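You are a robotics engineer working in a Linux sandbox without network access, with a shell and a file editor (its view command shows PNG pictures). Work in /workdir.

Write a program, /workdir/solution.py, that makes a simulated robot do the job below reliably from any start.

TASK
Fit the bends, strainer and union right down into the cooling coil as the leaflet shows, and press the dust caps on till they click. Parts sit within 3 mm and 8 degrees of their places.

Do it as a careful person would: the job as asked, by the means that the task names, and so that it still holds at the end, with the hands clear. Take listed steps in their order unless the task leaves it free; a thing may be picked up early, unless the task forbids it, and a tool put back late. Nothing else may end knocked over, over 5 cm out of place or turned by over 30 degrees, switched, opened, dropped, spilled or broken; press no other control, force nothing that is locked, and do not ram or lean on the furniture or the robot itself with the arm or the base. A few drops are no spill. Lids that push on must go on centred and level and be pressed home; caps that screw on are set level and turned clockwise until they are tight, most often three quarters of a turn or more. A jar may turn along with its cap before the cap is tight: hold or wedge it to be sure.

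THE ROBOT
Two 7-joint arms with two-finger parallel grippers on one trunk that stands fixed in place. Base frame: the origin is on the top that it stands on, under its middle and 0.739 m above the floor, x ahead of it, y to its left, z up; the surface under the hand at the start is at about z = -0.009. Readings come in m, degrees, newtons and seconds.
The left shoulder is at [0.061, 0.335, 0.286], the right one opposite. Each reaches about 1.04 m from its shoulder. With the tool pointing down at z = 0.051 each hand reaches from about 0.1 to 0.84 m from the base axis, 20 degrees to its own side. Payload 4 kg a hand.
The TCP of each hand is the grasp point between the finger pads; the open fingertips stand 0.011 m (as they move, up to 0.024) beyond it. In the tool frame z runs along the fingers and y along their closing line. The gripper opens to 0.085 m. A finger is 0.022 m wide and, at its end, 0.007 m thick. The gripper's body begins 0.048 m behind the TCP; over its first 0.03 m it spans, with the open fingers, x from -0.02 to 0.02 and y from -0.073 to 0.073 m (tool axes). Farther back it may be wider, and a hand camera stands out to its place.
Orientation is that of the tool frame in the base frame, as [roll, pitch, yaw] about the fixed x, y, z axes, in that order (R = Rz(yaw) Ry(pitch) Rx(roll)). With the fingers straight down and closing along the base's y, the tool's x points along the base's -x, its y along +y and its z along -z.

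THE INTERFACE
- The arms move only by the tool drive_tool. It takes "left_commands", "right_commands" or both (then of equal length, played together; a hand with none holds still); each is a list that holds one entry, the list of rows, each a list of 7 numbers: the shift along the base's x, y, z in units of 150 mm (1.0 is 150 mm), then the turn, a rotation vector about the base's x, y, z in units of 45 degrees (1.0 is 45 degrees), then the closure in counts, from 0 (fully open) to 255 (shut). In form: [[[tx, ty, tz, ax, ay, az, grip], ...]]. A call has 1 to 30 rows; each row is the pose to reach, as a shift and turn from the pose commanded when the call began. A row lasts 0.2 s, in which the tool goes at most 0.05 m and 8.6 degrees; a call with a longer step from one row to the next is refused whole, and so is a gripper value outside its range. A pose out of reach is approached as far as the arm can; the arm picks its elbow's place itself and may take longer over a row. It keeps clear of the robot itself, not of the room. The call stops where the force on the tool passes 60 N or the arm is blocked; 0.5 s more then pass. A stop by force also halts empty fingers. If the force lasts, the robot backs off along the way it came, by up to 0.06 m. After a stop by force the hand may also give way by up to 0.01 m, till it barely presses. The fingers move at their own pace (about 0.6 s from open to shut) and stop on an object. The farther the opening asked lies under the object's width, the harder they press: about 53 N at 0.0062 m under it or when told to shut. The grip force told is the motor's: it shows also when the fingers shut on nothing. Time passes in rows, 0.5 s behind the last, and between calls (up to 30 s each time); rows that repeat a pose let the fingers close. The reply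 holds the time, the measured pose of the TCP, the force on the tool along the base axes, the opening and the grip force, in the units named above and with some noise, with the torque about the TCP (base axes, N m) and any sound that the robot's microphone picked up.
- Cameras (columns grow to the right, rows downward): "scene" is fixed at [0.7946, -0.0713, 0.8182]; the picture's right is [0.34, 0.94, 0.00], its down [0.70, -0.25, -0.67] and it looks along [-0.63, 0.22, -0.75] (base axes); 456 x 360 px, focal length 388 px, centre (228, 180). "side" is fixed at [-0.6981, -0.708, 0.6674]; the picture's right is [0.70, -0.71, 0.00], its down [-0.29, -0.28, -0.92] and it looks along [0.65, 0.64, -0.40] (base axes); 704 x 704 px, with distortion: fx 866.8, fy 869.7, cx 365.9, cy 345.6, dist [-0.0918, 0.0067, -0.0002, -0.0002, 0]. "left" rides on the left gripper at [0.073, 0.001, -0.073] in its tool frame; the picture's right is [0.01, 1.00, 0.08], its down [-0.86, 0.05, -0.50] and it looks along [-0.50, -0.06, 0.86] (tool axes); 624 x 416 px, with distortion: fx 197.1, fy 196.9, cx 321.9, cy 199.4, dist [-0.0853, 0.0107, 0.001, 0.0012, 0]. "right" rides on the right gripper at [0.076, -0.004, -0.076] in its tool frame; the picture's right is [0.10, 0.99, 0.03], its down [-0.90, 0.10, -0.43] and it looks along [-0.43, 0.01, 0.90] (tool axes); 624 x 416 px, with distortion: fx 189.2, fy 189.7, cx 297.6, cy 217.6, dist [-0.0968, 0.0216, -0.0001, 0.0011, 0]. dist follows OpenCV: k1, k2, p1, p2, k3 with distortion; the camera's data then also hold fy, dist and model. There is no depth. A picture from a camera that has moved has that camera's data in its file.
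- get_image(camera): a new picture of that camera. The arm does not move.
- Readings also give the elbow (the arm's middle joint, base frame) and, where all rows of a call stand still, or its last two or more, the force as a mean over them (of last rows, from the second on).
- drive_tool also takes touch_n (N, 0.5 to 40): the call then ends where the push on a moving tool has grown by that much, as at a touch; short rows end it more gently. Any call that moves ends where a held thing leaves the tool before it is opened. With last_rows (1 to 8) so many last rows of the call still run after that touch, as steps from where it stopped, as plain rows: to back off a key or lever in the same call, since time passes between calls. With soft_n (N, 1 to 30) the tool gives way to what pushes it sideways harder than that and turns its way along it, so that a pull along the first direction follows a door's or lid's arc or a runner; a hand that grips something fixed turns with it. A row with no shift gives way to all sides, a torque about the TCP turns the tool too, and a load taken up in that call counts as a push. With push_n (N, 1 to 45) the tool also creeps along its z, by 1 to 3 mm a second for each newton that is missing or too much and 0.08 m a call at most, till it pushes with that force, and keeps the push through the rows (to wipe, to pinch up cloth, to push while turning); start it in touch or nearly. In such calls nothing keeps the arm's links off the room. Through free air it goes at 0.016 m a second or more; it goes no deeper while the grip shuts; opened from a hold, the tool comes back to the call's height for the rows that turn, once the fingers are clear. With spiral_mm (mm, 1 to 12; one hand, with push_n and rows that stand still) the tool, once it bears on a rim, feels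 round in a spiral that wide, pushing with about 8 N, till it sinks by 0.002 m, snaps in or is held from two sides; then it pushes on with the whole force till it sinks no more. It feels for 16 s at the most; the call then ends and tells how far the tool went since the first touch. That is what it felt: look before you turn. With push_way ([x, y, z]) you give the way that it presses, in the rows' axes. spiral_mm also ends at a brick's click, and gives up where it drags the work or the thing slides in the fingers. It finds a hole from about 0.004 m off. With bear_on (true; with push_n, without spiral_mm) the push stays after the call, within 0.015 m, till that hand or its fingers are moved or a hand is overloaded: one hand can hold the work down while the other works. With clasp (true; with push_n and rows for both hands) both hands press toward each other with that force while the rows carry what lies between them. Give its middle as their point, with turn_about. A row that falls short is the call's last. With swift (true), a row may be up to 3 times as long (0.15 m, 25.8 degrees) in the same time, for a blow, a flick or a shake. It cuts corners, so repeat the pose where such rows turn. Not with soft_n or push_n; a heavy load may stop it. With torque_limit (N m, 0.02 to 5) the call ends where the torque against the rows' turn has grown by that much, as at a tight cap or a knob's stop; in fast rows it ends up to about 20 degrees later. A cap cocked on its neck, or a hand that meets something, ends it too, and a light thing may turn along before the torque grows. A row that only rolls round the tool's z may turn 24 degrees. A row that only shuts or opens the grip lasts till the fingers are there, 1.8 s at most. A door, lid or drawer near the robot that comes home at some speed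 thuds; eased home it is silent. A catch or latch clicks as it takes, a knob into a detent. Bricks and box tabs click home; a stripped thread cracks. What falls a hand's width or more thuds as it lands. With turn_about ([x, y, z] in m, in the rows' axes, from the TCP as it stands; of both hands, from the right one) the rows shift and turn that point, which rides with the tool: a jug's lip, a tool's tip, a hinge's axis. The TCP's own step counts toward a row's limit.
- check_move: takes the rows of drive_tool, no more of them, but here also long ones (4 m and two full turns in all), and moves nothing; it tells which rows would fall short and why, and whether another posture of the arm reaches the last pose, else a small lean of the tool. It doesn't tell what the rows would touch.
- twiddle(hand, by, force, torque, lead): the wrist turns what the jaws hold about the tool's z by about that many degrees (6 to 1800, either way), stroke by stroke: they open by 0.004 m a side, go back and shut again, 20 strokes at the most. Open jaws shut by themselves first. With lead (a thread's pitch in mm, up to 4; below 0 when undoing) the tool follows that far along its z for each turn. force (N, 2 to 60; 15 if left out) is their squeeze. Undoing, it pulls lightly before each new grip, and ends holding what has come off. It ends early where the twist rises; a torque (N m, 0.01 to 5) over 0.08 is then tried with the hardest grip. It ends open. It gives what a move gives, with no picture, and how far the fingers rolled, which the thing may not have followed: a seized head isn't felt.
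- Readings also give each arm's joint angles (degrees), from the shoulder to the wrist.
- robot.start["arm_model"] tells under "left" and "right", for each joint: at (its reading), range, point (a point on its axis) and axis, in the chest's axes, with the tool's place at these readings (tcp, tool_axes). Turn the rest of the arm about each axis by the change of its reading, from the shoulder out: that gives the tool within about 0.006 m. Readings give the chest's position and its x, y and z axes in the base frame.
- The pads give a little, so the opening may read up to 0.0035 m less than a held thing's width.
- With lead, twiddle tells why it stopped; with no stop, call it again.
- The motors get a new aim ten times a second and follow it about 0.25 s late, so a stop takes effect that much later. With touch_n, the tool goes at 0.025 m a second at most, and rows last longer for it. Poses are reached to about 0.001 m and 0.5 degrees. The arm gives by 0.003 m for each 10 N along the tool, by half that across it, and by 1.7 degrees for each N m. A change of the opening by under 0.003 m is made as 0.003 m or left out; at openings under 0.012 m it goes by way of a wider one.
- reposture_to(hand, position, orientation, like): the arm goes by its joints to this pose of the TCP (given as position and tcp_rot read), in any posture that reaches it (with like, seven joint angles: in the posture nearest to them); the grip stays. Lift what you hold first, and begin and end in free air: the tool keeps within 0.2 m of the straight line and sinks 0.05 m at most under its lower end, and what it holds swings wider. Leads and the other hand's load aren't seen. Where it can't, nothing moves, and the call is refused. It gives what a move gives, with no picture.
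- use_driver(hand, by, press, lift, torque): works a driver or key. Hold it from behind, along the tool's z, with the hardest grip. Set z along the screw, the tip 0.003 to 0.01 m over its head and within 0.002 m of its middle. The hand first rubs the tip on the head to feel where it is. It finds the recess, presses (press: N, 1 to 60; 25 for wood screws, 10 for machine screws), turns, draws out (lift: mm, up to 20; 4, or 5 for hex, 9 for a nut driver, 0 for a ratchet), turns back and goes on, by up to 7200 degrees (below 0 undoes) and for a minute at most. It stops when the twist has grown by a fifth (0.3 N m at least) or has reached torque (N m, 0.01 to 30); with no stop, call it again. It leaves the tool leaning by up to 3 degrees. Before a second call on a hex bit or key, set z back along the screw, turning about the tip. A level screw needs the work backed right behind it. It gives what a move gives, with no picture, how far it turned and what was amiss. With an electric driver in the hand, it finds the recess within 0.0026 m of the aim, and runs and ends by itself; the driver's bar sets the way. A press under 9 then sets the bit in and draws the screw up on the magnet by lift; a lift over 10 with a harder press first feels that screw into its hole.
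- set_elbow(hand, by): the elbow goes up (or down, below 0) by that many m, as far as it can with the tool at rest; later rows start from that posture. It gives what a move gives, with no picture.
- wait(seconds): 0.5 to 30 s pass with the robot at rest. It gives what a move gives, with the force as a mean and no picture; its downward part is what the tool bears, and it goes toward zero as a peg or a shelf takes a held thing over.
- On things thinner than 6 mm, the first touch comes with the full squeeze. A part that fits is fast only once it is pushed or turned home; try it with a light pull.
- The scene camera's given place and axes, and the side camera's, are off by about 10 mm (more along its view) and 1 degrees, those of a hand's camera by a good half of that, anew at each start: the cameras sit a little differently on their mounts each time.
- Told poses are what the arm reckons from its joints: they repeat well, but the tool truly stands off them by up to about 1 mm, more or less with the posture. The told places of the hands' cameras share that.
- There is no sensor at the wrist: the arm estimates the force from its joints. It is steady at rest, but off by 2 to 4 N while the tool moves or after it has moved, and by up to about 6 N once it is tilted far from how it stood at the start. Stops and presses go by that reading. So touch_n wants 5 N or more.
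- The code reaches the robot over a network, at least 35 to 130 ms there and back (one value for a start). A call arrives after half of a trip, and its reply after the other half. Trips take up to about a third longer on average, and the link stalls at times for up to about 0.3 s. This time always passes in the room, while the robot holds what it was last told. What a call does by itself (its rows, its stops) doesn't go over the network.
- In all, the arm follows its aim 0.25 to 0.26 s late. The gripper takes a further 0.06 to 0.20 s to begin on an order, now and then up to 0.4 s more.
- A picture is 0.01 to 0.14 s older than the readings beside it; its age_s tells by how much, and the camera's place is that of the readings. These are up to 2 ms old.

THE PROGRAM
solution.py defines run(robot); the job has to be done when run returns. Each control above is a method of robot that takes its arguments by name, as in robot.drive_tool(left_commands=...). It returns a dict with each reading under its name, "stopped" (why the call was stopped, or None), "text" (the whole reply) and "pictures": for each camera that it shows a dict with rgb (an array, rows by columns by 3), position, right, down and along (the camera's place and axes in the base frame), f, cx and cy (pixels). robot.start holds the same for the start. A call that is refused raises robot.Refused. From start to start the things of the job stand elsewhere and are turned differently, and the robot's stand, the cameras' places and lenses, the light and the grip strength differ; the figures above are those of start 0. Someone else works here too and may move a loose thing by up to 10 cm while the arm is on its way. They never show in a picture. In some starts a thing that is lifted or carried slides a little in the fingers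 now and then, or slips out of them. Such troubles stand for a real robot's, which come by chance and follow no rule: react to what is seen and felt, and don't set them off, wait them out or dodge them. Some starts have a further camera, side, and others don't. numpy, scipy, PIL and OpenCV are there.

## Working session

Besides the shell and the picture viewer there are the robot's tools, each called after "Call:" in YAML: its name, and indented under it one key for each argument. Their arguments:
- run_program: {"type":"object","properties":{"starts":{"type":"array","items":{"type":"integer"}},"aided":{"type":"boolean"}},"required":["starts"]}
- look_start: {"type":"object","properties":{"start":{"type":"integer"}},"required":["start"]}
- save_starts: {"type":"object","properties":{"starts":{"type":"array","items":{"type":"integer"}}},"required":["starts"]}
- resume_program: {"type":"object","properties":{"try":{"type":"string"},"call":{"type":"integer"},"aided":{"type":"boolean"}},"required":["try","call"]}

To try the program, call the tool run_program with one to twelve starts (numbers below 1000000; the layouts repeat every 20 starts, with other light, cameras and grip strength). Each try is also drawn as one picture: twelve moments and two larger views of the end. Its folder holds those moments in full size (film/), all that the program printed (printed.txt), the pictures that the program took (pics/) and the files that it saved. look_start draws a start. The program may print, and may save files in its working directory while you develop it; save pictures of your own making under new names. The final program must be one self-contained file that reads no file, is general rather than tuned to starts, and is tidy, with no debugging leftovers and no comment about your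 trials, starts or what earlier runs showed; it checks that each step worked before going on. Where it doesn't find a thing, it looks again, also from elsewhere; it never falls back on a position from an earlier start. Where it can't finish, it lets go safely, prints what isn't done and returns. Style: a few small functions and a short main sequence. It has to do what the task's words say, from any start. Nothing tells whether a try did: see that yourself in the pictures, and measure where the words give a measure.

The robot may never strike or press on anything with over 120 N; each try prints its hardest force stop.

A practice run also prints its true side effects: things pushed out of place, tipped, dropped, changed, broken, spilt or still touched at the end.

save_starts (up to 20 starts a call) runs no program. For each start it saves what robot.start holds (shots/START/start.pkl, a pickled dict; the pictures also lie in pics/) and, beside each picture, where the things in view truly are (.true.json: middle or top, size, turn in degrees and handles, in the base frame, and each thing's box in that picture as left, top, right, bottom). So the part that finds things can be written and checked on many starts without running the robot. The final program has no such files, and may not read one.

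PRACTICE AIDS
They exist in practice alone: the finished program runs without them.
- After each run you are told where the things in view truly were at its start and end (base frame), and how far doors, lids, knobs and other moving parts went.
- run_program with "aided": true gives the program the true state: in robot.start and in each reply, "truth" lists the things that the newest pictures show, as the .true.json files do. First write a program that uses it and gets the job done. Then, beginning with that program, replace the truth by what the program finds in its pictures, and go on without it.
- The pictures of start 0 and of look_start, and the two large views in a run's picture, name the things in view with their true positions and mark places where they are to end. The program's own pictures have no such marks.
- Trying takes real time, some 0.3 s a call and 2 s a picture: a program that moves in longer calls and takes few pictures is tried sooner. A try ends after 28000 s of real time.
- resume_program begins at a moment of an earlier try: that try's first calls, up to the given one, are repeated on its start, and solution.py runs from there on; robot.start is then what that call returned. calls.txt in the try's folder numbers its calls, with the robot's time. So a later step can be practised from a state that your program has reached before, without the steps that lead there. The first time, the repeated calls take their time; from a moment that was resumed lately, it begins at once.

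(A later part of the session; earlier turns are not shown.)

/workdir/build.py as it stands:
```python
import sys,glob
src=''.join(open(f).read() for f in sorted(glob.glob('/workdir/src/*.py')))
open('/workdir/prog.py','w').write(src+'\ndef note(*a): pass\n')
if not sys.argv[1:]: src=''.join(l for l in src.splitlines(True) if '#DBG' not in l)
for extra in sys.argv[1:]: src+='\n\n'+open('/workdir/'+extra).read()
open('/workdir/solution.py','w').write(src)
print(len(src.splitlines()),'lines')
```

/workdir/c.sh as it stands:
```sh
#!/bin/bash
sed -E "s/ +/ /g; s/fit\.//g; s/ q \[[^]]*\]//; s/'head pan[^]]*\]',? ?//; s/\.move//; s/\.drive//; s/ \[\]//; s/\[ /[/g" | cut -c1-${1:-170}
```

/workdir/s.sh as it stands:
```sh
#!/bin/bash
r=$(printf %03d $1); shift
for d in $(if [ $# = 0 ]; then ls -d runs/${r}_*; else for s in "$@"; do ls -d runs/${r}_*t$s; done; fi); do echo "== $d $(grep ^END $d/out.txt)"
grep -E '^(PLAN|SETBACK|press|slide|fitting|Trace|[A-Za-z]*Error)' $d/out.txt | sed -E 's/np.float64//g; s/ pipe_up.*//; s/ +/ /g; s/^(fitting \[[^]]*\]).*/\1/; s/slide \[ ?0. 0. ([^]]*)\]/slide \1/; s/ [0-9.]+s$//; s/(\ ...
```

```bash
cd /workdir && cat src/d_plan.py src/e_arm.py
```

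```text
# ---------------------------------------------------------------- planning

HOVER, STAND_OFF = 0.05, 0.014
SPARE_SPOTS = [(0.11, y, 0) for y in (0, -0.1, 0.1, -0.2, -0.28)] + [
    (-0.06, -0.22, 0), (0.02, -0.41, -0.012), (0.12, -0.41, -0.012)]


class Room:
    """All that one arm has to keep clear of."""

    def __init__(self, arm, bench, without=None):
        self.arm, self.blocks, self.costs = arm, bench.blocks(), {}
        things = [STAND, arm.other.parked_balls(), bench.cups(),
                  *(part.balls() for part in bench.others(without))]
        self.balls, self.middle = np.vstack(things), bench.point((0.05, 0, 0))
        self.firsts = np.cumsum([0] + [len(thing) for thing in things[:-1]])

    def gaps(self, balls):
        """The gap between these balls and each obstacle."""
        centres, radii = balls[:, :3], balls[:, 3]
        boxes = [(box_gap(frame, corners, centres) - radii).min() for _, frame, corners in self.blocks]
        rest = (cdist(centres, self.balls[:, :3]) - radii[:, None]).min(0) - self.balls[:, 3]
        return np.r_[boxes, np.minimum.reduceat(rest, self.firsts)]

    def arm_gaps(self, tool, width, load=None):
        joints = posture(self.arm.side, tool)
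        if joints is None:
            return np.array([-1.0])
        _, elbow, wrist, _ = skeleton(self.arm.side, joints)
        hand = np.vstack([self.arm.hand(width)] + ([load.balls()] if load else []))
        return self.gaps(np.vstack([rod(elbow, wrist, 0.05), balls_at(tool, hand)]))

    def cost(self, tool, widths):
        """How awkward it is to open or shut the fingers at this pose; inf where they can't."""
        key = (np.r_[tool.ravel(), widths].round(4) + 0.0).tobytes()
        if key not in self.costs:
            self.costs[key] = np.inf
            gaps = np.inf
            for at, width in ((tool, widths[0]), (tool, widths[1]), (hover(tool), widths[1])):
                gaps = np.minimum(gaps, self.arm_gaps(at, width))
                if gaps.min() < 0.8 * MM:
                    return np.inf
            failures = sum(length(turn_of(tool @ inverse(old))) < 20
                           and length(tool[:3, 3] - old[:3, 3]) < 0.02 for old in self.arm.failed)
            self.costs[key] = (3 * np.exp(-gaps / (4 * MM)).sum() + (lean(tool) / 30) ** 2
                               + (tool[2, 1] / 0.15) ** 2 + 4 * failures)
        return self.costs[key]

    def route(self, start, goal, width, load=None):
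        """Poses that lead up, across by the joints, and down to the goal; None if none is free."""
        side, margin = self.arm.side, 0.012 if load else 0.025
        for inward, height in product((0, 0.03, 0.06), np.arange(0.1, 0.42, 0.025)):
            top_a, top_b = (shifted(end, Z * max(height - end[2, 3], 0)
                                    + unit((self.middle - end[:3, 3]) * (1, 1, 0)) * inward)
                            for end in (start, goal))
            a, b = posture(side, top_a), posture(side, top_b)
            if a is None or b is None:
                continue
            across = [skeleton(side, q)[3] for q in np.linspace(a, b, int(abs(b - a).max() / 6) + 3)]
            upright = line(start, top_a, 0.02) + line(top_b, goal, 0.02)
            if (all(self.arm_gaps(at, width, load).min() > margin for at in across)
                    and all(self.arm_gaps(at, width).min() > -MM for at in upright)):
                return across
        return None


def lean(tool):
    return angle(tool[:3, 2], -Z)


def hover(tool):
    return tool @ pose(-Z * HOVER)


@dataclass
class Hold:
    """A way to hold a part: the tool's pose in the part's frame and the width held."""
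    cost: float
    tool: np.ndarray
    width: float
    skew: float

    def take(self, part):
        return part.frame @ pose(axes=rot("z", self.skew)) @ self.tool


@dataclass
class Plan:
    """How to take a part and where to bring it."""
    cost: float
    arm: object = None
    part: Part = None
    hold: Hold = None
    opening: float = 0
    goal: np.ndarray = None
    seats: bool = False


def holds(part, bench):
    ways, twins, turns_freely = [], part.kind.twins(), part.sunk(bench.blocks()).sum() < 3
    for grip in (grip for grip in part.kind.grips if turns_freely or not grip.skew):
        depths = (0, 0, grip.overlap), (2, 0, 4.5), (3, grip.play, 3.5), (3, -grip.play, 3.5)
        for slant, (extra, aside, overlap) in product(grip.leans, depths):
            width, axes = grip.width * MM * part.scale, grip.axes @ rot("y", slant)
            reach = np.array([aside * MM, 0, overlap * MM * part.scale - fingertip(width)])
            tool = pose(np.multiply(grip.centre, MM * part.scale) + axes @ reach, axes)
            ways += [Hold(grip.cost + extra, twin @ tool, width, grip.skew) for twin in twins]
    return sorted(ways, key=lambda hold: hold.cost)


def better_plan(best, arms, bench, part, goals):
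    """The least awkward way to bring a part to one of these poses in one grip, if it beats best."""
    for hold, room in product(holds(part, bench), [Room(arm, bench, part) for arm in arms]):
        arm, take, width = room.arm, hold.take(part), hold.width
        cost = hold.cost + 0.7 * arm.parked
        if lean(take) > 66 or cost + (lean(take) / 30) ** 2 >= best.cost:
            continue
        suitable = [goal for goal in goals if goal[2, :3] @ hold.tool[:3, 2] < -0.4]
        if not suitable:
            continue
        needed = width + abs(hold.skew) * 0.55 * MM
        taking, opening = min((room.cost(take, (width, needed + play)) + extra, needed + play)
                              for play, extra in ((14 * MM, 0), (6 * MM, 2)))
        if cost + taking >= best.cost:
            continue
        for goal in suitable:
            put = goal @ hold.tool
            total = cost + taking + room.cost(put, (width, width + 6 * MM))
            if total < best.cost:
                total += abs(posture(arm.side, put) - posture(arm.side, take)).max() / 120
            if (total < best.cost - 0.2 and room.route(take, put, width, part.at(inverse(hold.tool)))
                    and room.route(arm.tool, hover(take), opening)):
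                best = Plan(total, arm, part, hold, opening, goal)
    return best


def spare_poses(arms, bench, part, tilts):
    """Poses on a free spot in which the part, tilted so, can then be taken from its top."""
    rooms, goals = [Room(arm, bench, part) for arm in arms], []
    for spot in bench.point(SPARE_SPOTS):
        free = rooms[0].gaps(rod(spot + Z * 0.035, spot + Z * 0.05, 0.03, 2)).min() > 0
        if free and length(spot - part.middle()) > 0.04:
            for tilt, turn in product(tilts, range(0, 360, 30)):
                laid = part.at(pose(axes=rot("yz", (tilt, turn))))
                goals.append(shifted(laid.frame, spot - np.r_[laid.middle()[:2], laid.skin()[..., 2].min()]))
    if tilts == (0,):
        return goals
    aslant = [hold for hold in holds(part, bench) if 44 < lean(hold.tool) < 46]
    return [shifted(goal, Z * (5 if part.kind is BEND else 2) * MM) for goal in goals if any(
        room.cost(goal @ hold.tool, (hold.width, hold.width + 0.02)) < np.inf
        for hold, room in product(aslant, rooms) if goal[2, :3] @ hold.tool[:3, 2] < -0.7)]


def plan_step(arms, bench, step):
    """The next move toward a step: seat a part, or else stand or lay it down for a better grip."""
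    parts = [part for part in bench.loose if part.kind is step.kind]
    seats = [bench.seated(step).frame @ twin for twin in step.kind.twins()]
    plan = Plan(cost=60)
    for tilts in ((), (0,), (90, -90)):
        for part in parts:
            goals = spare_poses(arms, bench, part, tilts) if tilts else seats
            plan = better_plan(plan, arms, bench, part, goals)
        if plan.arm:
            plan.seats = not tilts
            return plan
    raise Setback(f"no {step.kind.name} " + ("can be gripped" if parts else "is to be seen"))


# ---------------------------------------------------------------- the arms

class Arm:
    """One arm. Its offset makes the poses that it tells agree with those of the other arm."""

    def __init__(self, robot, name):
        self.robot, self.name, self.side = robot, name, 1 if name == "left" else -1
        self.other, self.load, self.parked, self.failed = None, None, False, []
        self.opening, self.offset, self.mount = WIDE_OPEN, np.zeros(3), np.zeros(6)
        self.rest = pose((0.36, 0.5 * self.side, 0.45), rot("z", -60 * self.side) @ DOWN)
        self.read(robot.start)
        self.aim, camera = self.tool, robot.start["pictures"][name]
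        self.camera = carry(inverse(self.tool), camera["position"] - 0.012 * np.array(camera["along"]))

    def read(self, reply):
        own = {key[len(self.name) + 1:]: np.array(reply[key]) for key in reply if key.startswith(self.name)}
        self.tool = pose(own["position"] + self.offset, rot("xyz", own["tcp_rot"]))
        self.force, self.width, self.joints = own["ft_force"], float(own["width"]), own["joint angles"]
        self.stopped, self.text = reply.get("stopped"), reply.get("text", "")

    def command(self, control, **arguments):
        try:
            self.read(control(**arguments))
        except self.robot.Refused as refusal:
            raise Setback(f"the {self.name} arm cannot go there ({refusal})") from None

    def heard_click(self):
        return any(row.startswith("heard") and ("snap" in row or "click" in row)
                   for row in self.text.splitlines())

    def hand(self, width):
        return np.vstack([hand_balls(width), np.r_[self.camera, 0.017]])

    def parked_balls(self):
        shoulder, elbow, wrist, tool = skeleton(self.side, posture(self.side, self.rest))
        return np.vstack([rod(shoulder, elbow, 0.06), rod(elbow, wrist, 0.055),
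                          rod(wrist, tool[:3, 3], 0.08)])

    def look(self):
        picture = self.robot.get_image(camera=self.name)["pictures"][self.name]
        fingers = hand_balls(self.width)
        fingers = balls_at(self.tool, fingers[fingers[:, 2] > -0.09])
        return View(picture, self.offset, self.mount, np.vstack([fingers, STAND, self.other.parked_balls()]))

    def drive(self, path, **options):
        """Run through these poses; stops early where the robot does."""
        count = round(255 * (1 - self.opening / WIDE_OPEN))
        for first in range(0, len(path), 30):
            poses = path[first:first + 30]
            rows = [[*((at[:3, 3] - self.aim[:3, 3]) / 0.15).tolist(),
                     *(turn_of(at @ inverse(self.aim)) / 45).tolist(), count] for at in poses]
            self.command(self.robot.drive_tool, **{f"{self.name}_commands": [rows]}, **options)
            way, self.aim = unit(poses[-1][:3, 3] - self.aim[:3, 3]), poses[-1]
            if "on the row's line" in self.text:
                self.aim = shifted(self.aim, way * (way @ (self.tool - self.aim)[:3, 3]))
            elif self.stopped or "short by" in self.text:
                self.aim = self.tool
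            if self.load and self.width < 5 * MM:
                self.load = None
                raise Setback("the part slipped out of the fingers")
            if self.stopped:
                break

    def move(self, *goals, step=0.04):
        """Go straight from pose to pose through free air."""
        path = [at for a, b in zip([self.aim, *goals], goals) for at in line(a, b, step)]
        self.drive(path + path[-1:])
        if self.stopped or length((self.tool - goals[-1])[:3, 3]) > 0.012:
            self.aim = self.tool
            raise Setback(f"the {self.name} arm did not get through ({self.stopped})")

    def feel(self, goal, newtons, step):
        """Go toward a pose till the tool meets something; tells how far it is still off."""
        for _ in range(2):
            self.drive(line(self.aim, goal, step) + [goal], touch_n=newtons)
            if not self.stopped or self.heard_click():
                break
        return length((self.tool - goal)[:3, 3])

    def settle(self):
        """Work off what the arm misses its aim by in free air."""
        goal = self.aim
        for gain in (0.8, 0.6):
            miss = inverse(goal) @ self.tool
            if length(miss[:3, 3]) > 0.8 * MM or length(turn_of(miss)) > 0.8:
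                self.aim = goal @ pose(miss[:3, 3] * gain, turned(turn_of(miss) * gain))
                self.move(goal)

    def set_fingers(self, opening):
        if opening != self.opening:
            self.opening = min(opening, WIDE_OPEN)
            self.drive([self.aim] * 4)

    def swing(self, goal):
        """Go by the joints, through free air, into the elbow-up posture at this pose."""
        self.command(self.robot.reposture_to, hand=self.name, position=(goal[:3, 3] - self.offset).tolist(),
                     orientation=Rotation.from_matrix(goal[:3, :3]).as_euler("xyz", degrees=True).tolist(),
                     like=posture(self.side, goal).tolist())
        self.aim = self.tool if self.stopped else goal
        if self.stopped:
            raise Setback(f"the {self.name} arm did not get through ({self.stopped})")

    def park(self):
        if not self.parked:
            if self.tool[2, 3] < 0.24:
                self.drive(line(self.aim, shifted(self.aim, Z * (0.27 - self.tool[2, 3]))))
            self.swing(self.rest)
            self.parked = True

    def travel(self, bench, goal):
        """Go to a pose round all obstacles, with the other arm out of the way."""
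        across = Room(self, bench).route(self.tool, goal, self.width, self.load)
        if not across:
            raise Setback(f"no free way for the {self.name} arm")
        self.other.park()
        self.parked = False
        if self.load:
            self.move(*across, goal)
            return
        if across[0][2, 3] > self.tool[2, 3] + 2 * MM:
            self.move(across[0])
        self.swing(across[-1])
        if length(goal[:3, 3] - self.aim[:3, 3]) > 0.1 * MM:
            self.move(goal)

    def look_at(self, bench, target, heading, height, slant=0.42):
        """A view of a point from about this heading and height; None where the arm has none."""
        room = Room(self, bench)
        for higher, turn in product(height + np.array([0, 0.035, 0.07, 0.12]), (0, 20, -20)):
            axes = rot("z", heading + turn) @ DOWN
            tool = pose(target + axes[:, 0] * (slant * (higher + 0.075) - 0.08) + Z * higher, axes)
            if room.arm_gaps(tool, self.width).min() > 0.02 and room.route(self.tool, tool, self.width):
                with suppress(Setback):
                    self.travel(bench, tool)
                    return self.look()
        return None

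    def look_round(self, bench, looks):
        """Views for these (target, heading, height), taken in the order of the wrist's roll."""
        def roll(look):
            x, y, _ = look[0] - SHOULDER * (1, self.side, 1)
            return self.side * wrap(np.degrees(np.arctan2(y, x)) - look[1] - 180)

        self.set_fingers(WIDE_OPEN)
        looks = sorted(looks, key=roll, reverse=bool(self.joints[6] > 0))
        return [view for look in looks if (view := self.look_at(bench, *look))]
```

```bash
cd /workdir && python3 build.py dev.py && timeout 550 python3 mock.py 5 | tail -5; tail -3 /tmp/mock5/out.txt
```

```text
1526 lines
All parts are fitted.
5 calls 320 misses [0, 0, 0, 0, 0, 0, 0, 0, 0, 1, 1]
  #417 320.0 l park.swing.command [360. 500. 450.] f [0 0 0] w 0.0852 q [-30   5   0  75   0 100 -90] ['']
!! All parts are fitted.
END real 59 s, cpu 59 s, 266 MB
```

Call:
run_program:
  starts: [0,1,5,11,14,16,17,19]
  aided: true

```text
start 0: the program ran to its end; ended at 1036 s after 445 calls; force stops 0; side effects: none; picture: runs/016_start0/film.png
truly, at the start (base frame, m): copper return bend middle [0.137, 0.316, 0.021], turned 43.0 degrees; copper return bend middle [0.138, 0.161, 0.021], turned 139.0 degrees; copper return bend middle [0.222, 0.292, 0.021], turned 89.0 degrees; copper return bend middle [0.221, 0.221, 0.021], turned 89.0 degrees; copper return bend middle [0.27, 0.292, 0.021], turned 89.0 degrees; copper return bend middle [0.269, 0.22, 0.021], turned 89.0 degrees; copper return bend middle [0.365, 0.278, 0.021], turned -38.0 degrees; copper inlet strainer middle [0.193, -0.298, 0.031], turned -172.0 degrees; brass outlet union middle [0.244, -0.188, 0.026], turned 151.0 degrees; red dust cap middle [0.1,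 -0.148, -0.002], turned 62.0 degrees; blue dust cap middle [0.137, -0.208, 0.01], turned -105.0 degrees; coil leaflet middle [0.531, 0.045, 0.123], turned -92.0 degrees; blue shirt middle [0.256, 0.498, 0.038], its own corners (two of the hem, then the upper outer ends) [[0.263, 0.404, -0.002], [0.237, 0.509, -0.004], [0.384, 0.416, 0.006], [0.195, 0.43, -0.004]], the middle of its top edge [0.29, 0.608, -0.001], 12% lying open; small cooling coil middle [0.228, 0.017, 0.05], turned -91.0 degrees; washing basket middle [0.279, 0.506, 0.033], turned -1.0 degrees; coil job board middle [0.256, 0.016, 0.003], turned -91.0 degrees
truly, at the end (base frame, m): copper return bend middle [0.214, -0.036, 0.107], turned 88.0 degrees; copper return bend middle [0.242, 0.069, 0.107], turned 89.0 degrees; copper return bend middle [0.241, 0.009, 0.107], turned 89.0 degrees; copper return bend middle [0.216, 0.085, 0.107], turned 89.0 degrees; copper return bend middle [0.24, -0.051, 0.107], turned 89.0 degrees; copper return bend middle [0.215, 0.024, 0.107], turned 89.0 degrees; copper return bend middle [0.226, -0.089, 0.107], turned -31.0 degrees; copper inlet strainer middle [0.217, 0.13, 0.116], turned 144.0 degrees; brass outlet union middle [0.243, 0.114, 0.112], turned 164.0 degrees; red dust cap middle [0.217, 0.13, 0.143], turned 58.0 degrees; blue dust cap middle [0.243, 0.114, 0.135], turned -85.0 degrees; blue shirt middle [0.256, 0.498, 0.038], its own corners (two of the hem, then the upper outer ends) [[0.263, 0.404, -0.002], [0.237, 0.509, -0.004], [0.384, 0.416, 0.006], [0.195, 0.43, -0.004]], the middle of its top edge [0.29, 0.608, -0.001], 12% lying open; washing basket middle [0.279, 0.506, 0.033], turned -1.0 degrees
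All parts are fitted.

start 1: the program ran to its end; ended at 1360 s after 568 calls; force stops 0; side effects: none; picture: runs/016_start1/film.png
truly, at the start (base frame, m): copper return bend middle [0.16, 0.221, 0.002], turned 105.0 degrees; copper return bend middle [0.234, 0.191, 0.026], turned 89.0 degrees; copper return bend middle [0.282, 0.26, 0.026], turned 89.0 degrees; copper return bend middle [0.281, 0.19, 0.026], turned 89.0 degrees; copper return bend middle [0.329, 0.26, 0.026], turned 86.0 degrees; copper return bend middle [0.328, 0.19, 0.026], turned 89.0 degrees; copper return bend middle [0.368, 0.33, 0.002], turned -81.0 degrees; copper inlet strainer middle [0.303, -0.212, 0.036], turned -67.0 degrees; brass outlet union middle [0.315, -0.342, 0.02], turned 38.0 degrees; red dust cap middle [0.233, -0.213, 0.015], turned 132.0 degrees; blue dust cap middle [0.2, -0.245, 0.015], turned -96.0 degrees; small cooling coil middle [0.287, -0.011, 0.054], turned -91.0 degrees; blue shirt middle [0.315, 0.47, 0.044], its own corners (two of the hem, then the upper outer ends) [[0.322, 0.377, 0.004], [0.296, 0.482, 0.002], [0.443, 0.388, 0.012], [0.254, 0.402, 0.001]], the middle of its top edge [0.349, 0.581, 0.005], 12% lying open; coil leaflet middle [0.571, -0.047, 0.129], turned -90.0 degrees; washing basket middle [0.338, 0.478, 0.04], turned -1.0 degrees; coil job board middle [0.315, -0.011, 0.008], turned -91.0 degrees
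truly, at the end (base frame, m): copper return bend middle [0.274, -0.003, 0.11], turned 89.0 degrees; copper return bend middle [0.3, -0.018, 0.11], turned 89.0 degrees; copper return bend middle [0.301, 0.041, 0.11], turned 89.0 degrees; copper return bend middle [0.285, -0.115, 0.11], turned 149.0 degrees; copper return bend middle [0.299, -0.078, 0.11], turned 89.0 degrees; copper return bend middle [0.275, 0.056, 0.11], turned 89.0 degrees; copper return bend middle [0.274, -0.063, 0.11], turned 89.0 degrees; copper inlet strainer middle [0.276, 0.101, 0.12], turned -1.0 degrees; brass outlet union middle [0.302, 0.085, 0.116], turned 14.0 degrees; red dust cap middle [0.276, 0.101, 0.146], turned 100.0 degrees; blue dust cap middle [0.302, 0.085, 0.138], turned -12.0 degrees; blue shirt middle [0.315, 0.471, 0.042], its own corners (two of the hem, then the upper outer ends) [[0.322, 0.377, 0.004], [0.296, 0.482, 0.002], [0.443, 0.39, 0.012], [0.254, 0.402, 0.001]], the middle of its top edge [0.349, 0.58, 0.005], 12% lying open; washing basket middle [0.338, 0.478, 0.04], turned -1.0 degrees
All parts are fitted.

start 5: the program ran to its end; ended at 1257 s after 527 calls; force stops 0; side effects: none; picture: runs/016_start5/film.png
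truly, at the start (base frame, m): copper return bend middle [0.218, 0.282, 0.024], turned 93.0 degrees; copper return bend middle [0.222, 0.211, 0.024], turned -85.0 degrees; copper return bend middle [0.265, 0.284, 0.024], turned 93.0 degrees; copper return bend middle [0.269, 0.213, 0.024], turned -85.0 degrees; copper return bend middle [0.312, 0.287, 0.024], turned 93.0 degrees; copper return bend middle [0.316, 0.216, 0.024], turned 93.0 degrees; copper return bend middle [0.408, 0.299, 0.024], turned 26.0 degrees; copper inlet strainer middle [0.369, -0.168, 0.033], turned -93.0 degrees; brass outlet union middle [0.376, -0.334, 0.018], turned -75.0 degrees; red dust cap middle [0.201, -0.21, 0.012], turned 45.0 degrees; blue dust cap middle [0.267, -0.299, 0.012], turned 160.0 degrees; small cooling coil middle [0.29, 0.011, 0.052], turned -87.0 degrees; coil job board middle [0.318, 0.012, 0.006], turned -87.0 degrees; coil leaflet middle [0.58, 0.099, 0.126], turned -87.0 degrees; blue shirt middle [0.283, 0.493, 0.041], its own corners (two of the hem, then the upper outer ends) [[0.297, 0.399, 0.001], [0.264, 0.502, -0.001], [0.417, 0.42, 0.009], [0.228, 0.42, -0.001]], the middle of its top edge [0.309, 0.605, 0.002], 12% lying open; washing basket middle [0.306, 0.502, 0.038], turned 3.0 degrees
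truly, at the end (base frame, m): copper return bend middle [0.28, -0.043, 0.109], turned 93.0 degrees; copper return bend middle [0.304, 0.004, 0.109], turned -87.0 degrees; copper return bend middle [0.277, 0.017, 0.109], turned 93.0 degrees; copper return bend middle [0.3, 0.064, 0.109], turned -87.0 degrees; copper return bend middle [0.273, 0.077, 0.109], turned 93.0 degrees; copper return bend middle [0.307, -0.057, 0.109], turned 93.0 degrees; copper return bend middle [0.296, -0.095, 0.109], turned -27.0 degrees; copper inlet strainer middle [0.271, 0.122, 0.119], turned -102.0 degrees; brass outlet union middle [0.298, 0.109, 0.114], turned 126.0 degrees; red dust cap middle [0.271, 0.122, 0.146], turned 40.0 degrees; blue dust cap middle [0.298, 0.109, 0.137], turned -99.0 degrees; blue shirt middle [0.283, 0.493, 0.041], its own corners (two of the hem, then the upper outer ends) [[0.297, 0.399, 0.001], [0.264, 0.502, -0.001], [0.417, 0.42, 0.009], [0.228, 0.42, -0.001]], the middle of its top edge [0.309, 0.605, 0.002], 12% lying open; washing basket middle [0.306, 0.502, 0.038], turned 3.0 degrees
union: the part slipped out of the fingers; looking again
All parts are fitted.

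start 11: the program ran to its end; ended at 1267 s after 504 calls; force stops 0; side effects: none; picture: runs/016_start11/film.png
truly, at the start (base frame, m): copper return bend middle [0.262, 0.227, 0.031], turned 85.0 degrees; copper return bend middle [0.255, 0.153, 0.031], turned 86.0 degrees; copper return bend middle [0.282, 0.273, 0.031], turned 177.0 degrees; copper return bend middle [0.304, 0.149, 0.031], turned 85.0 degrees; copper return bend middle [0.36, 0.218, 0.031], turned 85.0 degrees; copper return bend middle [0.353, 0.145, 0.031], turned 85.0 degrees; copper return bend middle [0.486, 0.242, 0.031], turned 71.0 degrees; copper inlet strainer middle [0.365, -0.233, 0.041], turned -138.0 degrees; brass outlet union middle [0.279, -0.381, 0.037], turned -96.0 degrees; red dust cap middle [0.191, -0.288, 0.02], turned 11.0 degrees; blue dust cap middle [0.223, -0.345, 0.02], turned -80.0 degrees; small cooling coil middle [0.295, -0.063, 0.061], turned -95.0 degrees; coil leaflet middle [0.598, -0.033, 0.133], turned -98.0 degrees; coil job board middle [0.325, -0.065, 0.013], turned -95.0 degrees; blue shirt middle [0.36, 0.415, 0.048], its own corners (two of the hem, then the upper outer ends) [[0.36, 0.321, 0.007], [0.342, 0.427, 0.006], [0.482, 0.323, 0.016], [0.295, 0.352, 0.005]], the middle of its top edge [0.402, 0.522, 0.009], 12% lying open; washing basket middle [0.383, 0.421, 0.045], turned -5.0 degrees
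truly, at the end (base frame, m): copper return bend middle [0.282, -0.054, 0.12], turned 84.0 degrees; copper return bend middle [0.308, -0.072, 0.12], turned 85.0 degrees; copper return bend middle [0.277, -0.116, 0.12], turned -95.0 degrees; copper return bend middle [0.302, -0.134, 0.12], turned 84.0 degrees; copper return bend middle [0.313, -0.009, 0.12], turned 85.0 degrees; copper return bend middle [0.288, 0.009, 0.12], turned 85.0 degrees; copper return bend middle [0.285, -0.172, 0.12], turned 144.0 degrees; copper inlet strainer middle [0.292, 0.055, 0.13], turned -129.0 degrees; brass outlet union middle [0.318, 0.037, 0.126], turned -51.0 degrees; red dust cap middle [0.292, 0.055, 0.158], turned 72.0 degrees; blue dust cap middle [0.318, 0.037, 0.149], turned -97.0 degrees; blue shirt middle [0.36, 0.415, 0.048], its own corners (two of the hem, then the upper outer ends) [[0.36, 0.321, 0.007], [0.342, 0.427, 0.006], [0.482, 0.323, 0.016], [0.295, 0.352, 0.005]], the middle of its top edge [0.402, 0.522, 0.009], 12% lying open; washing basket middle [0.383, 0.421, 0.045], turned -5.0 degrees
blue cap: the fingers missed the blue cap; looking again
All parts are fitted.

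start 14: the program ran to its end; ended at 1165 s after 484 calls; force stops 0; side effects: none; picture: runs/016_start14/film.png
truly, at the start (base frame, m): copper return bend middle [0.172, 0.344, 0.03], turned 91.0 degrees; copper return bend middle [0.156, 0.203, 0.03], turned -130.0 degrees; copper return bend middle [0.219, 0.345, 0.03], turned 91.0 degrees; copper return bend middle [0.221, 0.274, 0.03], turned 93.0 degrees; copper return bend middle [0.267, 0.346, 0.03], turned 91.0 degrees; copper return bend middle [0.268, 0.275, 0.03], turned 91.0 degrees; copper return bend middle [0.345, 0.307, 0.03], turned -98.0 degrees; copper inlet strainer middle [0.259, -0.131, 0.039], turned -48.0 degrees; brass outlet union middle [0.297, -0.255, 0.024], turned 39.0 degrees; red dust cap middle [0.193, -0.145, 0.018], turned 59.0 degrees; blue dust cap middle [0.185, -0.21, 0.018], turned 37.0 degrees; small cooling coil middle [0.236, 0.071, 0.058], turned -89.0 degrees; coil leaflet middle [0.526, 0.136, 0.132], turned -91.0 degrees; coil job board middle [0.264, 0.072, 0.012], turned -89.0 degrees; blue shirt middle [0.245, 0.553, 0.047], its own corners (two of the hem, then the upper outer ends) [[0.255, 0.46, 0.007], [0.225, 0.564, 0.005], [0.376, 0.476, 0.015], [0.187, 0.483, 0.005]], the middle of its top edge [0.274, 0.665, 0.008], 12% lying open; washing basket middle [0.267, 0.562, 0.041], turned 1.0 degrees
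truly, at the end (base frame, m): copper return bend middle [0.224, 0.018, 0.115], turned 91.0 degrees; copper return bend middle [0.222, 0.079, 0.115], turned 91.0 degrees; copper return bend middle [0.221, 0.139, 0.115], turned 91.0 degrees; copper return bend middle [0.249, 0.064, 0.115], turned 90.0 degrees; copper return bend middle [0.25, 0.004, 0.115], turned 91.0 degrees; copper return bend middle [0.247, 0.124, 0.115], turned 91.0 degrees; copper return bend middle [0.238, -0.033, 0.115], turned -29.0 degrees; copper inlet strainer middle [0.22, 0.183, 0.124], turned 16.0 degrees; brass outlet union middle [0.246, 0.169, 0.12], turned 5.0 degrees; red dust cap middle [0.22, 0.183, 0.151], turned 60.0 degrees; blue dust cap middle [0.246, 0.169, 0.143], turned 116.0 degrees; blue shirt middle [0.245, 0.553, 0.047], its own corners (two of the hem, then the upper outer ends) [[0.255, 0.46, 0.007], [0.225, 0.564, 0.005], [0.376, 0.476, 0.015], [0.187, 0.483, 0.005]], the middle of its top edge [0.274, 0.665, 0.008], 12% lying open; washing basket middle [0.267, 0.562, 0.041], turned 1.0 degrees
All parts are fitted.

start 16: the program ran to its end; ended at 1063 s after 475 calls; force stops 0; side effects: none; picture: runs/016_start16/film.png
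truly, at the start (base frame, m): copper return bend middle [0.278, 0.318, 0.03], turned 85.0 degrees; copper return bend middle [0.205, 0.205, 0.011], turned -31.0 degrees; copper return bend middle [0.327, 0.314, 0.03], turned 85.0 degrees; copper return bend middle [0.321, 0.239, 0.03], turned 85.0 degrees; copper return bend middle [0.377, 0.31, 0.03], turned -94.0 degrees; copper return bend middle [0.371, 0.235, 0.03], turned 84.0 degrees; copper return bend middle [0.492, 0.263, 0.03], turned 167.0 degrees; copper inlet strainer middle [0.316, -0.19, 0.04], turned 61.0 degrees; brass outlet union middle [0.335, -0.3, 0.035], turned -152.0 degrees; red dust cap middle [0.208, -0.15, 0.018], turned -71.0 degrees; blue dust cap middle [0.253, -0.241, 0.018], turned 170.0 degrees; small cooling coil middle [0.314, 0.025, 0.06], turned -95.0 degrees; blue shirt middle [0.375, 0.503, 0.045], its own corners (two of the hem, then the upper outer ends) [[0.376, 0.409, 0.005], [0.357, 0.516, 0.003], [0.497, 0.413, 0.014], [0.31, 0.44, 0.003]], the middle of its top edge [0.416, 0.611, 0.006], 12% lying open; washing basket middle [0.398, 0.51, 0.04], turned -5.0 degrees; coil job board middle [0.343, 0.023, 0.011], turned -95.0 degrees; coil leaflet middle [0.617, -0.002, 0.13], turned -93.0 degrees
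truly, at the end (base frame, m): copper return bend middle [0.301, 0.034, 0.119], turned 85.0 degrees; copper return bend middle [0.296, -0.029, 0.119], turned 85.0 degrees; copper return bend middle [0.321, -0.046, 0.119], turned 85.0 degrees; copper return bend middle [0.332, 0.079, 0.119], turned 85.0 degrees; copper return bend middle [0.304, -0.085, 0.119], turned -35.0 degrees; copper return bend middle [0.327, 0.016, 0.119], turned 85.0 degrees; copper return bend middle [0.306, 0.097, 0.119], turned 85.0 degrees; copper inlet strainer middle [0.31, 0.145, 0.129], turned 116.0 degrees; brass outlet union middle [0.336, 0.126, 0.125], turned -122.0 degrees; red dust cap middle [0.31, 0.145, 0.158], turned -8.0 degrees; blue dust cap middle [0.336, 0.126, 0.149], turned 162.0 degrees; blue shirt middle [0.375, 0.503, 0.045], its own corners (two of the hem, then the upper outer ends) [[0.376, 0.409, 0.005], [0.357, 0.516, 0.003], [0.497, 0.413, 0.014], [0.31, 0.44, 0.003]], the middle of its top edge [0.416, 0.611, 0.006], 12% lying open; washing basket middle [0.398, 0.51, 0.04], turned -5.0 degrees
All parts are fitted.

start 17: the program ran to its end; ended at 2838 s after 1219 calls; force stops 0; side effects: none; picture: runs/016_start17/film.png
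truly, at the start (base frame, m): copper return bend middle [0.141, 0.37, 0.003], turned -98.0 degrees; copper return bend middle [0.159, 0.202, 0.026], turned -91.0 degrees; copper return bend middle [0.265, 0.353, 0.026], turned -95.0 degrees; copper return bend middle [0.256, 0.284, 0.026], turned 83.0 degrees; copper return bend middle [0.311, 0.347, 0.026], turned 83.0 degrees; copper return bend middle [0.302, 0.278, 0.026], turned 83.0 degrees; copper return bend middle [0.357, 0.342, 0.026], turned 83.0 degrees; copper inlet strainer middle [0.237, -0.114, 0.036], turned 44.0 degrees; brass outlet union middle [0.264, -0.14, 0.031], turned 146.0 degrees; red dust cap middle [0.107, -0.037, 0.004], turned 33.0 degrees; blue dust cap middle [0.176, -0.154, 0.015], turned -98.0 degrees; coil leaflet middle [0.538, 0.026, 0.129], turned -95.0 degrees; small cooling coil middle [0.242, 0.086, 0.054], turned -97.0 degrees; coil job board middle [0.269, 0.082, 0.009], turned -97.0 degrees; blue shirt middle [0.319, 0.561, 0.044], its own corners (two of the hem, then the upper outer ends) [[0.316, 0.467, 0.004], [0.302, 0.574, 0.002], [0.438, 0.466, 0.013], [0.252, 0.5, 0.002]], the middle of its top edge [0.365, 0.667, 0.006], 12% lying open; washing basket middle [0.343, 0.567, 0.04], turned -7.0 degrees
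truly, at the end (base frame, m): copper return bend middle [0.141, 0.37, 0.003], turned -98.0 degrees; copper return bend middle [0.23, -0.016, 0.109], turned -37.0 degrees; copper return bend middle [0.247, 0.019, 0.109], turned -97.0 degrees; copper return bend middle [0.261, 0.135, 0.109], turned 83.0 degrees; copper return bend middle [0.238, 0.153, 0.109], turned 83.0 degrees; copper return bend middle [0.254, 0.077, 0.109], turned 83.0 degrees; copper return bend middle [0.23, 0.094, 0.109], turned 83.0 degrees; copper inlet strainer middle [0.237, -0.114, 0.036], turned 44.0 degrees; brass outlet union middle [0.264, -0.14, 0.031], turned 146.0 degrees; red dust cap middle [0.107, -0.037, 0.004], turned 33.0 degrees; blue dust cap middle [0.176, -0.154, 0.015], turned -98.0 degrees; blue shirt middle [0.319, 0.561, 0.044], its own corners (two of the hem, then the upper outer ends) [[0.316, 0.467, 0.004], [0.302, 0.574, 0.002], [0.438, 0.466, 0.013], [0.252, 0.5, 0.002]], the middle of its top edge [0.365, 0.667, 0.006], 12% lying open; washing basket middle [0.343, 0.567, 0.04], turned -7.0 degrees
front bend 3: the fingers met something beside the bend; looking again
front bend 3: the fingers met something beside the bend; looking again
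front bend 3: the fingers met something beside the bend; looking again
front bend 3: the fingers met something beside the bend; looking again
front bend 3: the fingers met something beside the bend; looking again
front bend 3: the fingers met something beside the bend; looking again
front bend 3: the fingers met something beside the bend; looking again
front bend 3: the fingers met something beside the bend; looking again
front bend 3: the fingers met something beside the bend; looking again
front bend 3: the fingers met something beside the bend; looking again
front bend 3: the fingers met something beside the bend; looking again
Not done: front bend 3, union, strainer, red cap, blue cap

start 19: the program ran to its end; ended at 1043 s after 448 calls; force stops 0; side effects: none; picture: runs/016_start19/film.png
truly, at the start (base frame, m): copper return bend middle [0.147, 0.353, 0.022], turned 15.0 degrees; copper return bend middle [0.182, 0.299, 0.027], turned -37.0 degrees; copper return bend middle [0.261, 0.412, 0.027], turned 92.0 degrees; copper return bend middle [0.263, 0.34, 0.027], turned 92.0 degrees; copper return bend middle [0.308, 0.413, 0.027], turned 92.0 degrees; copper return bend middle [0.311, 0.342, 0.027], turned 92.0 degrees; copper return bend middle [0.362, 0.444, 0.027], turned -116.0 degrees; copper inlet strainer middle [0.305, -0.069, 0.037], turned -88.0 degrees; brass outlet union middle [0.307, -0.136, 0.033], turned -147.0 degrees; red dust cap middle [0.197, -0.014, 0.016], turned 171.0 degrees; blue dust cap middle [0.27, -0.182, 0.016], turned -58.0 degrees; blue shirt middle [0.285, 0.598, 0.045], its own corners (two of the hem, then the upper outer ends) [[0.296, 0.504, 0.004], [0.266, 0.608, 0.002], [0.417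, 0.521, 0.013], [0.228, 0.527, 0.002]], the middle of its top edge [0.314, 0.709, 0.006], 12% lying open; washing basket middle [0.307, 0.607, 0.04], turned 2.0 degrees; small cooling coil middle [0.279, 0.135, 0.056], turned -88.0 degrees; coil leaflet middle [0.572, 0.154, 0.129], turned -86.0 degrees; coil job board middle [0.308, 0.136, 0.009], turned -88.0 degrees
truly, at the end (base frame, m): copper return bend middle [0.268, 0.082, 0.113], turned -88.0 degrees; copper return bend middle [0.294, 0.068, 0.113], turned -88.0 degrees; copper return bend middle [0.266, 0.143, 0.113], turned 92.0 degrees; copper return bend middle [0.292, 0.129, 0.113], turned 91.0 degrees; copper return bend middle [0.264, 0.204, 0.113], turned 92.0 degrees; copper return bend middle [0.291, 0.189, 0.113], turned 92.0 degrees; copper return bend middle [0.282, 0.03, 0.113], turned 151.0 degrees; copper inlet strainer middle [0.262, 0.249, 0.123], turned -37.0 degrees; brass outlet union middle [0.289, 0.235, 0.119], turned -40.0 degrees; red dust cap middle [0.262, 0.249, 0.15], turned 115.0 degrees; blue dust cap middle [0.289, 0.235, 0.141], turned 25.0 degrees; blue shirt middle [0.285, 0.598, 0.045], its own corners (two of the hem, then the upper outer ends) [[0.296, 0.504, 0.004], [0.266, 0.608, 0.002], [0.417, 0.521, 0.013], [0.228, 0.527, 0.002]], the middle of its top edge [0.314, 0.709, 0.006], 12% lying open; washing basket middle [0.307, 0.607, 0.04], turned 2.0 degrees
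All parts are fitted.
```

```bash
cd /workdir; cp -r src src_old3; chmod +x s.sh; ./s.sh 16 | cut -c1-400
```

```text
== runs/016_start0 END real 1142 s, cpu 67 s, 248 MB

  front bend 3 right final cost 14.8 lean 30 30 [0.138 0.317 0.020] tilt 0 w 0.012 c 10 -35;press 0 False 9.0;press 1.7 False 9.1;press -1.7 False -0.4;fitting [-0.4 -0.2 0. ];slide -0.9;press top True -1.4;
  blue cap left final cost 15.1 lean 31 60 [ 0.136 -0.206 0.012] tilt 90 w 0.021 c 3 0;fitting [0.7 0.2 0. ];slide -1.;press top True -1.4;
== runs/016_start1 END real 1456 s, cpu 98 s, 255 MB

  front bend 2 right staging cost 12.2 lean 0 0 [0.158 0.221 0.001] tilt 90 w 0.041 c 9 0;
  front bend 2 right staging cost 12.2 lean 0 0 [0.157 0.221 0.001] tilt 90 w 0.041 c 9 0;
  front bend 2 right staging cost 19.0 lean 45 45 [ 0.391 -0.396 0.006] tilt 90 w 0.041 c 11 0;
  front bend 2 right staging cost 20.7 lean 45 45 [ 0.389 -0.397 0.001] tilt 90 w 0.041 c 11 0;
  front bend 3 right staging cost 18.2 lean 15 15 [0.367 0.330 0.001] tilt 90 w 0.037 c 13 0;
  front bend 3 left staging cost 18.3 lean 15 15 [0.367 0.330 0.001] tilt 90 w 0.037 c 13 0;
  front bend 3 right final cost 23.0 lean 45 45 [ 0.389 -0.012 0.017] tilt 90 w 0.041 c 9 0;
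  front bend 3 right final cost 25.5 lean 45 45 [ 0.39 -0.011 0.012] tilt 90 w 0.041 c 9 0;press 0 False 4.6;fitting [-0.2 0.5 0. ];slide -2.2;press top True -1.6;fitting [-0.4 0.2 0. ];slide -1.4;press top True -1.6;
== runs/016_start11 END real 1329 s, cpu 86 s, 255 MB

  front bend 3 right final cost 14.0 lean 15 15 [0.284 0.271 0.031] tilt 0 w 0.043 c 9 0;fitting [-1. 0.8 0. ];slide -0.4;press top True -1.0;fitting [1.1 0.4 0. ];SETBACK the fingers missed the blue cap;fitting [-0.4 0.2 0. ];slide -0.7;press top True -1.1;
== runs/016_start14 END real 1291 s, cpu 68 s, 258 MB

  front bend 2 right final cost 5.1 lean 30 30 [0.157 0.204 0.028] tilt 0 w 0.012 c 0 0;press 0 False 8.5;press 1.7 False -0.6;
  front bend 3 right final cost 12.2 lean 30 30 [0.172 0.343 0.028] tilt 0 w 0.012 c 3 0;press 0 False 8.7;press 1.7 False 8.5;press -1.7 False -0.8;press 0 False 8.4;press 1.7 False 8.5;press -1.7 False 8.4;press 3.4 False 8.7;press -3.4 False 8.7;fitting [-1.6 0.8 0. ];slide 0.3;press top True -1.8;fitting [ 0.1 -1.7 0. ];slide -0.6;press top True -1.4;
== runs/016_start16 END real 1141 s, cpu 71 s, 257 MB

  front bend 3 right staging cost 22.2 lean 4 20 [0.204 0.204 0.01 ] tilt 91 w 0.012 c 9 0;
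  front bend 3 right staging cost 22.1 lean 4 20 [0.204 0.204 0.009] tilt 91 w 0.012 c 9 0;
  front bend 3 right final cost 20.9 lean 45 45 [ 0.299 -0.382 0.008] tilt 90 w 0.044 c 9 0;
  front bend 3 right final cost 22.4 lean 45 45 [ 0.299 -0.384 0.003] tilt 90 w 0.044 c 9 0;press 0 False 4.9;fitting [0. 0.4 0. ];slide 3.3;press top True -1.1;fitting [-0.1 -1.3 0. ];slide -1.9;press top True -1.2;
== runs/016_start17 END real 2634 s, cpu 275 s, 253 MB

  front bend 3 right staging cost 14.3 lean 15 15 [0.141 0.37 0.002] tilt 90 w 0.040 c 9 0;SETBACK the fingers met something beside the bend;
  front bend 3 right staging cost 17.7 lean 15 15 [0.141 0.369 0.002] tilt 90 w 0.040 c 9 0;
  front bend 3 right staging cost 18.3 lean 15 15 [0.141 0.370 0.002] tilt 90 w 0.040 c 9 0;SETBACK the fingers met something beside the bend;
  front bend 3 right staging cost 21.7 lean 15 15 [0.141 0.370 0.002] tilt 90 w 0.040 c 9 0;
  front bend 3 right staging cost 22.3 lean 15 15 [0.141 0.370 0.002] tilt 90 w 0.040 c 9 0;SETBACK the fingers met something beside the bend;
  front bend 3 right staging cost 25.7 lean 15 15 [0.141 0.370 0.002] tilt 90 w 0.040 c 9 0;
  front bend 3 right staging cost 26.4 lean 15 15 [0.141 0.370 0.002] tilt 90 w 0.040 c 9 0;SETBACK the fingers met something beside the bend;
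  front bend 3 right staging cost 29.6 lean 15 15 [0.141 0.369 0.002] tilt 90 w 0.040 c 9 0;
  front bend 3 right staging cost 30.3 lean 15 15 [0.141 0.37 0.002] tilt 90 w 0.040 c 9 0;SETBACK the fingers met something beside the bend;
  front bend 3 right staging cost 33.7 lean 15 15 [0.141 0.37 0.002] tilt 90 w 0.040 c 9 0;
  front bend 3 right staging cost 34.3 lean 15 15 [0.141 0.37 0.002] tilt 90 w 0.040 c 9 0;SETBACK the fingers met something beside the bend;
  front bend 3 right staging cost 37.6 lean 15 15 [0.141 0.370 0.002] tilt 90 w 0.040 c 9 0;
  front bend 3 right staging cost 38.4 lean 15 15 [0.141 0.37 0.002] tilt 90 w 0.040 c 9 0;SETBACK the fingers met something beside the bend;
  front bend 3 right staging cost 41.7 lean 15 15 [0.141 0.370 0.002] tilt 90 w 0.040 c 9 0;
  front bend 3 right staging cost 42.4 lean 15 15 [0.141 0.370 0.002] tilt 90 w 0.040 c 9 0;SETBACK the fingers met something beside the bend;
  front bend 3 right staging cost 45.6 lean 15 15 [0.141 0.370 0.002] tilt 90 w 0.040 c 9 0;
  front bend 3 right staging cost 46.4 lean 15 15 [0.141 0.370 0.002] tilt 90 w 0.040 c 9 0;SETBACK the fingers met something beside the bend;
  front bend 3 right staging cost 49.7 lean 15 15 [0.141 0.370 0.002] tilt 90 w 0.040 c 9 0;
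  front bend 3 right staging cost 50.3 lean 15 15 [0.141 0.370 0.002] tilt 90 w 0.040 c 9 0;SETBACK the fingers met something beside the bend;
  front bend 3 right staging cost 53.7 lean 15 15 [0.141 0.370 0.002] tilt 90 w 0.040 c 9 0;
  front bend 3 right staging cost 54.3 lean 15 15 [0.141 0.370 0.002] tilt 90 w 0.040 c 9 0;SETBACK the fingers met something beside the bend;
== runs/016_start19 END real 1135 s, cpu 74 s, 259 MB

  front bend 3 left final cost 11.7 lean 36 60 [0.148 0.353 0.021] tilt 24 w 0.012 c 3 0;
  front bend 3 right final cost 9.5 lean 24 45 [0.148 0.352 0.021] tilt 24 w 0.012 c 3 0;fitting [-0.3 1. 0. ];slide 1.3;press top True -1.2;fitting [ 0.2 -0.5 0. ];slide -1.8;press top True -0.8;
== runs/016_start5 END real 1343 s, cpu 83 s, 255 MB
SETBACK the part slipped out of the fingers;
  union left final cost 12.3 lean 30 60 [ 0.427 -0.062 0.014] tilt 90 w 0.019 c 3 0;
  union left final cost 12.2 lean 30 60 [ 0.428 -0.062 0.014] tilt 90 w 0.019 c 3 0;press 0 False -2.0;fitting [-0.6 1.3 0. ];slide 0.1;press top True -1.6;fitting [ 1.8 -1.1 0. ];
  blue cap left final cost 5.9 lean 5 0 [ 0.266 -0.299 0.012] tilt 5 w 0.021 c 0 0;slide -1.5;press top True -1.3;
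```

```bash
cd /workdir && grep -n -m1 -A22 "^PLAN front bend 3" runs/016_start17/out.txt | ./c.sh 420; echo; grep -n "SETBACK" -B12 runs/016_start17/out.txt | head -30 | ./c.sh 520 | head -14
```

```text
257:PLAN front bend 3 right staging cost 14.3 lean 15 15 [0.1415 0.37 0.0022] tilt 90 w 0.0409 c 9 0 2.9s
258- #225 583.3 l pipe_up.bring.examine.view_closely.look_round.look_at.travel.park.command [209.1 57.6 270.8] f [-2.5 0.6 0.9] w 0.0853 ["left joints allow a turn about the tool's z of: [110.0, -230.0]"]
259- #226 591.6 l pipe_up.bring.examine.view_closely.look_round.look_at.travel.park.swing.command [359.8 499.7 449.6] f [-0.9 -0.5 0.1] w 0.0853 
260- #227 597.0 r pipe_up.bring.examine.view_closely.look_round.look_at.travel.swing.command [216.8 310.5 106.8] f [-0.9 -2.7 1.1] w 0.0853 
261- #228 598.1 r pipe_up.bring.examine.view_closely.look_round.look_at.travel.command [207.5 339.6 107.6] f [-2.2 -1.5 0.8] w 0.0853 ["right joints allow a turn about the tool's z of: [80.0, -190.0]"]
262- #229 picture 57 pipe_up.bring.examine.view_closely.look_round.look_at
263- #230 600.4 r pipe_up.bring.examine.view_closely.look_round.look_at.travel.park.command [207. 338.3 247.6] f [0.3 0.1 -1.5] w 0.0853 ['right hand out of reach, approached as far as the arm can: row 5 (row 5: joint 4 at its end (1 is at the shoulder); short by 0.022 m and 0.0 degrees)', "right joints allow a turn about the tool's z of: [70.0, -270.0]"]
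264- #231 606.3 r pipe_up.bring.examine.view_closely.look_round.look_at.travel.park.swing.command [359.9 -500.7 449.8] f [-1.2 0.4 -0.3] w 0.0853 
265- #232 610.1 l pipe_up.bring.examine.view_closely.look_round.look_at.travel.swing.command [80.4 501.6 192.4] f [-0.6 -0.4 0.4] w 0.0853 
266- #233 picture 58 pipe_up.bring.examine.view_closely.look_round.look_at
267- #234 613.1 l pipe_up.bring.examine.view_closely.look_round.look_at.travel.swing.command [244.4 472.9 192. ] f [-2. 0.5 -0.9] w 0.0853 
268- #235 picture 59 pipe_up.bring.examine.view_closely.look_round.look_at
269- #236 616.9 l pipe_up.bring.examine.view_closely.look_round.look_at.travel.swing.command [244.4 267. 192.4] f [-2. 0.7 -0.8] w 0.0853 
270- #237 picture 60 pipe_up.bring.examine.view_closely.look_round.look_at
271-examine bend 4 [-0. 0.1 -0. ] [(90, 644)] 0.78
272-PLAN front bend 3 right staging cost 14.3 lean 15 15 [0.1415 0.37 0.0022] tilt 90 w 0.0409 c 9 0 2.9s
273- #238 622.3 r pipe_up.bring.pick.set_fingers.command [360.5 -500.4 449.8] f [-1.2 0.5 -0.4] w 0.0551 ["right joints allow a turn about the tool's z of: [80.0, -260.0]"]
274- #239 623.5 l pipe_up.bring.pick.travel.park.command [244.4 267. 269.8] f [-1.8 0.9 0.3] w 0.0853 ["left joints allow a turn about the tool's z of: [240.0, -310.0]"]
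275- #240 630.2 l pipe_up.bring.pick.travel.park.swing.command [360.3 500.5 450.2] f [-1.2 -0.7 -0.3] w 0.0853 
276- #241 635.3 r pipe_up.bring.pick.travel.swing.command [179.2 313.2 99.3] f [0.1 -2.3 0. ] w 0.0551 
277- #242 636.5 r pipe_up.bring.pick.travel.command [154.8 368.6 70.6] f [-2.4 -1.6 -0.2] w 0.0551 ["right joints allow a turn about the tool's z of: [20.0, -80.0]"]
278- #243 picture 61 pipe_up.bring.pick
279-absent? bend 0.9 757

269- #236 616.9 l pipe_up.bring.examine.view_closely.look_round.look_at.travel.swing.command [244.4 267. 192.4] f [-2. 0.7 -0.8] w 0.0853 
270- #237 picture 60 pipe_up.bring.examine.view_closely.look_round.look_at
271-examine bend 4 [-0. 0.1 -0. ] [(90, 644)] 0.78
272-PLAN front bend 3 right staging cost 14.3 lean 15 15 [0.1415 0.37 0.0022] tilt 90 w 0.0409 c 9 0 2.9s
273- #238 622.3 r pipe_up.bring.pick.set_fingers.command [360.5 -500.4 449.8] f [-1.2 0.5 -0.4] w 0.0551 ["right joints allow a turn about the tool's z of: [80.0, -260.0]"]
274- #239 623.5 l pipe_up.bring.pick.travel.park.command [244.4 267. 269.8] f [-1.8 0.9 0.3] w 0.0853 ["left joints allow a turn about the tool's z of: [240.0, -310.0]"]
275- #240 630.2 l pipe_up.bring.pick.travel.park.swing.command [360.3 500.5 450.2] f [-1.2 -0.7 -0.3] w 0.0853 
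276- #241 635.3 r pipe_up.bring.pick.travel.swing.command [179.2 313.2 99.3] f [0.1 -2.3 0. ] w 0.0551 
277- #242 636.5 r pipe_up.bring.pick.travel.command [154.8 368.6 70.6] f [-2.4 -1.6 -0.2] w 0.0551 ["right joints allow a turn about the tool's z of: [20.0, -80.0]"]
278- #243 picture 61 pipe_up.bring.pick
279-absent? bend 0.9 757
280- #244 639.3 r pipe_up.bring.pick.feel.command [144.4 369.4 32.4] f [-2.3 -2.4 1.5] w 0.0551 ["right hand out of reach, approached as far as the arm can: row 9 (row 9: the arm would meet the robot's body; short by 0.005 m and 0.0 degrees)", "right joints allow a turn about the tool's z of: [10.0, 0.0]"]
281:SETBACK the fingers met something beside the bend pipe_up.bring.pick
--
```

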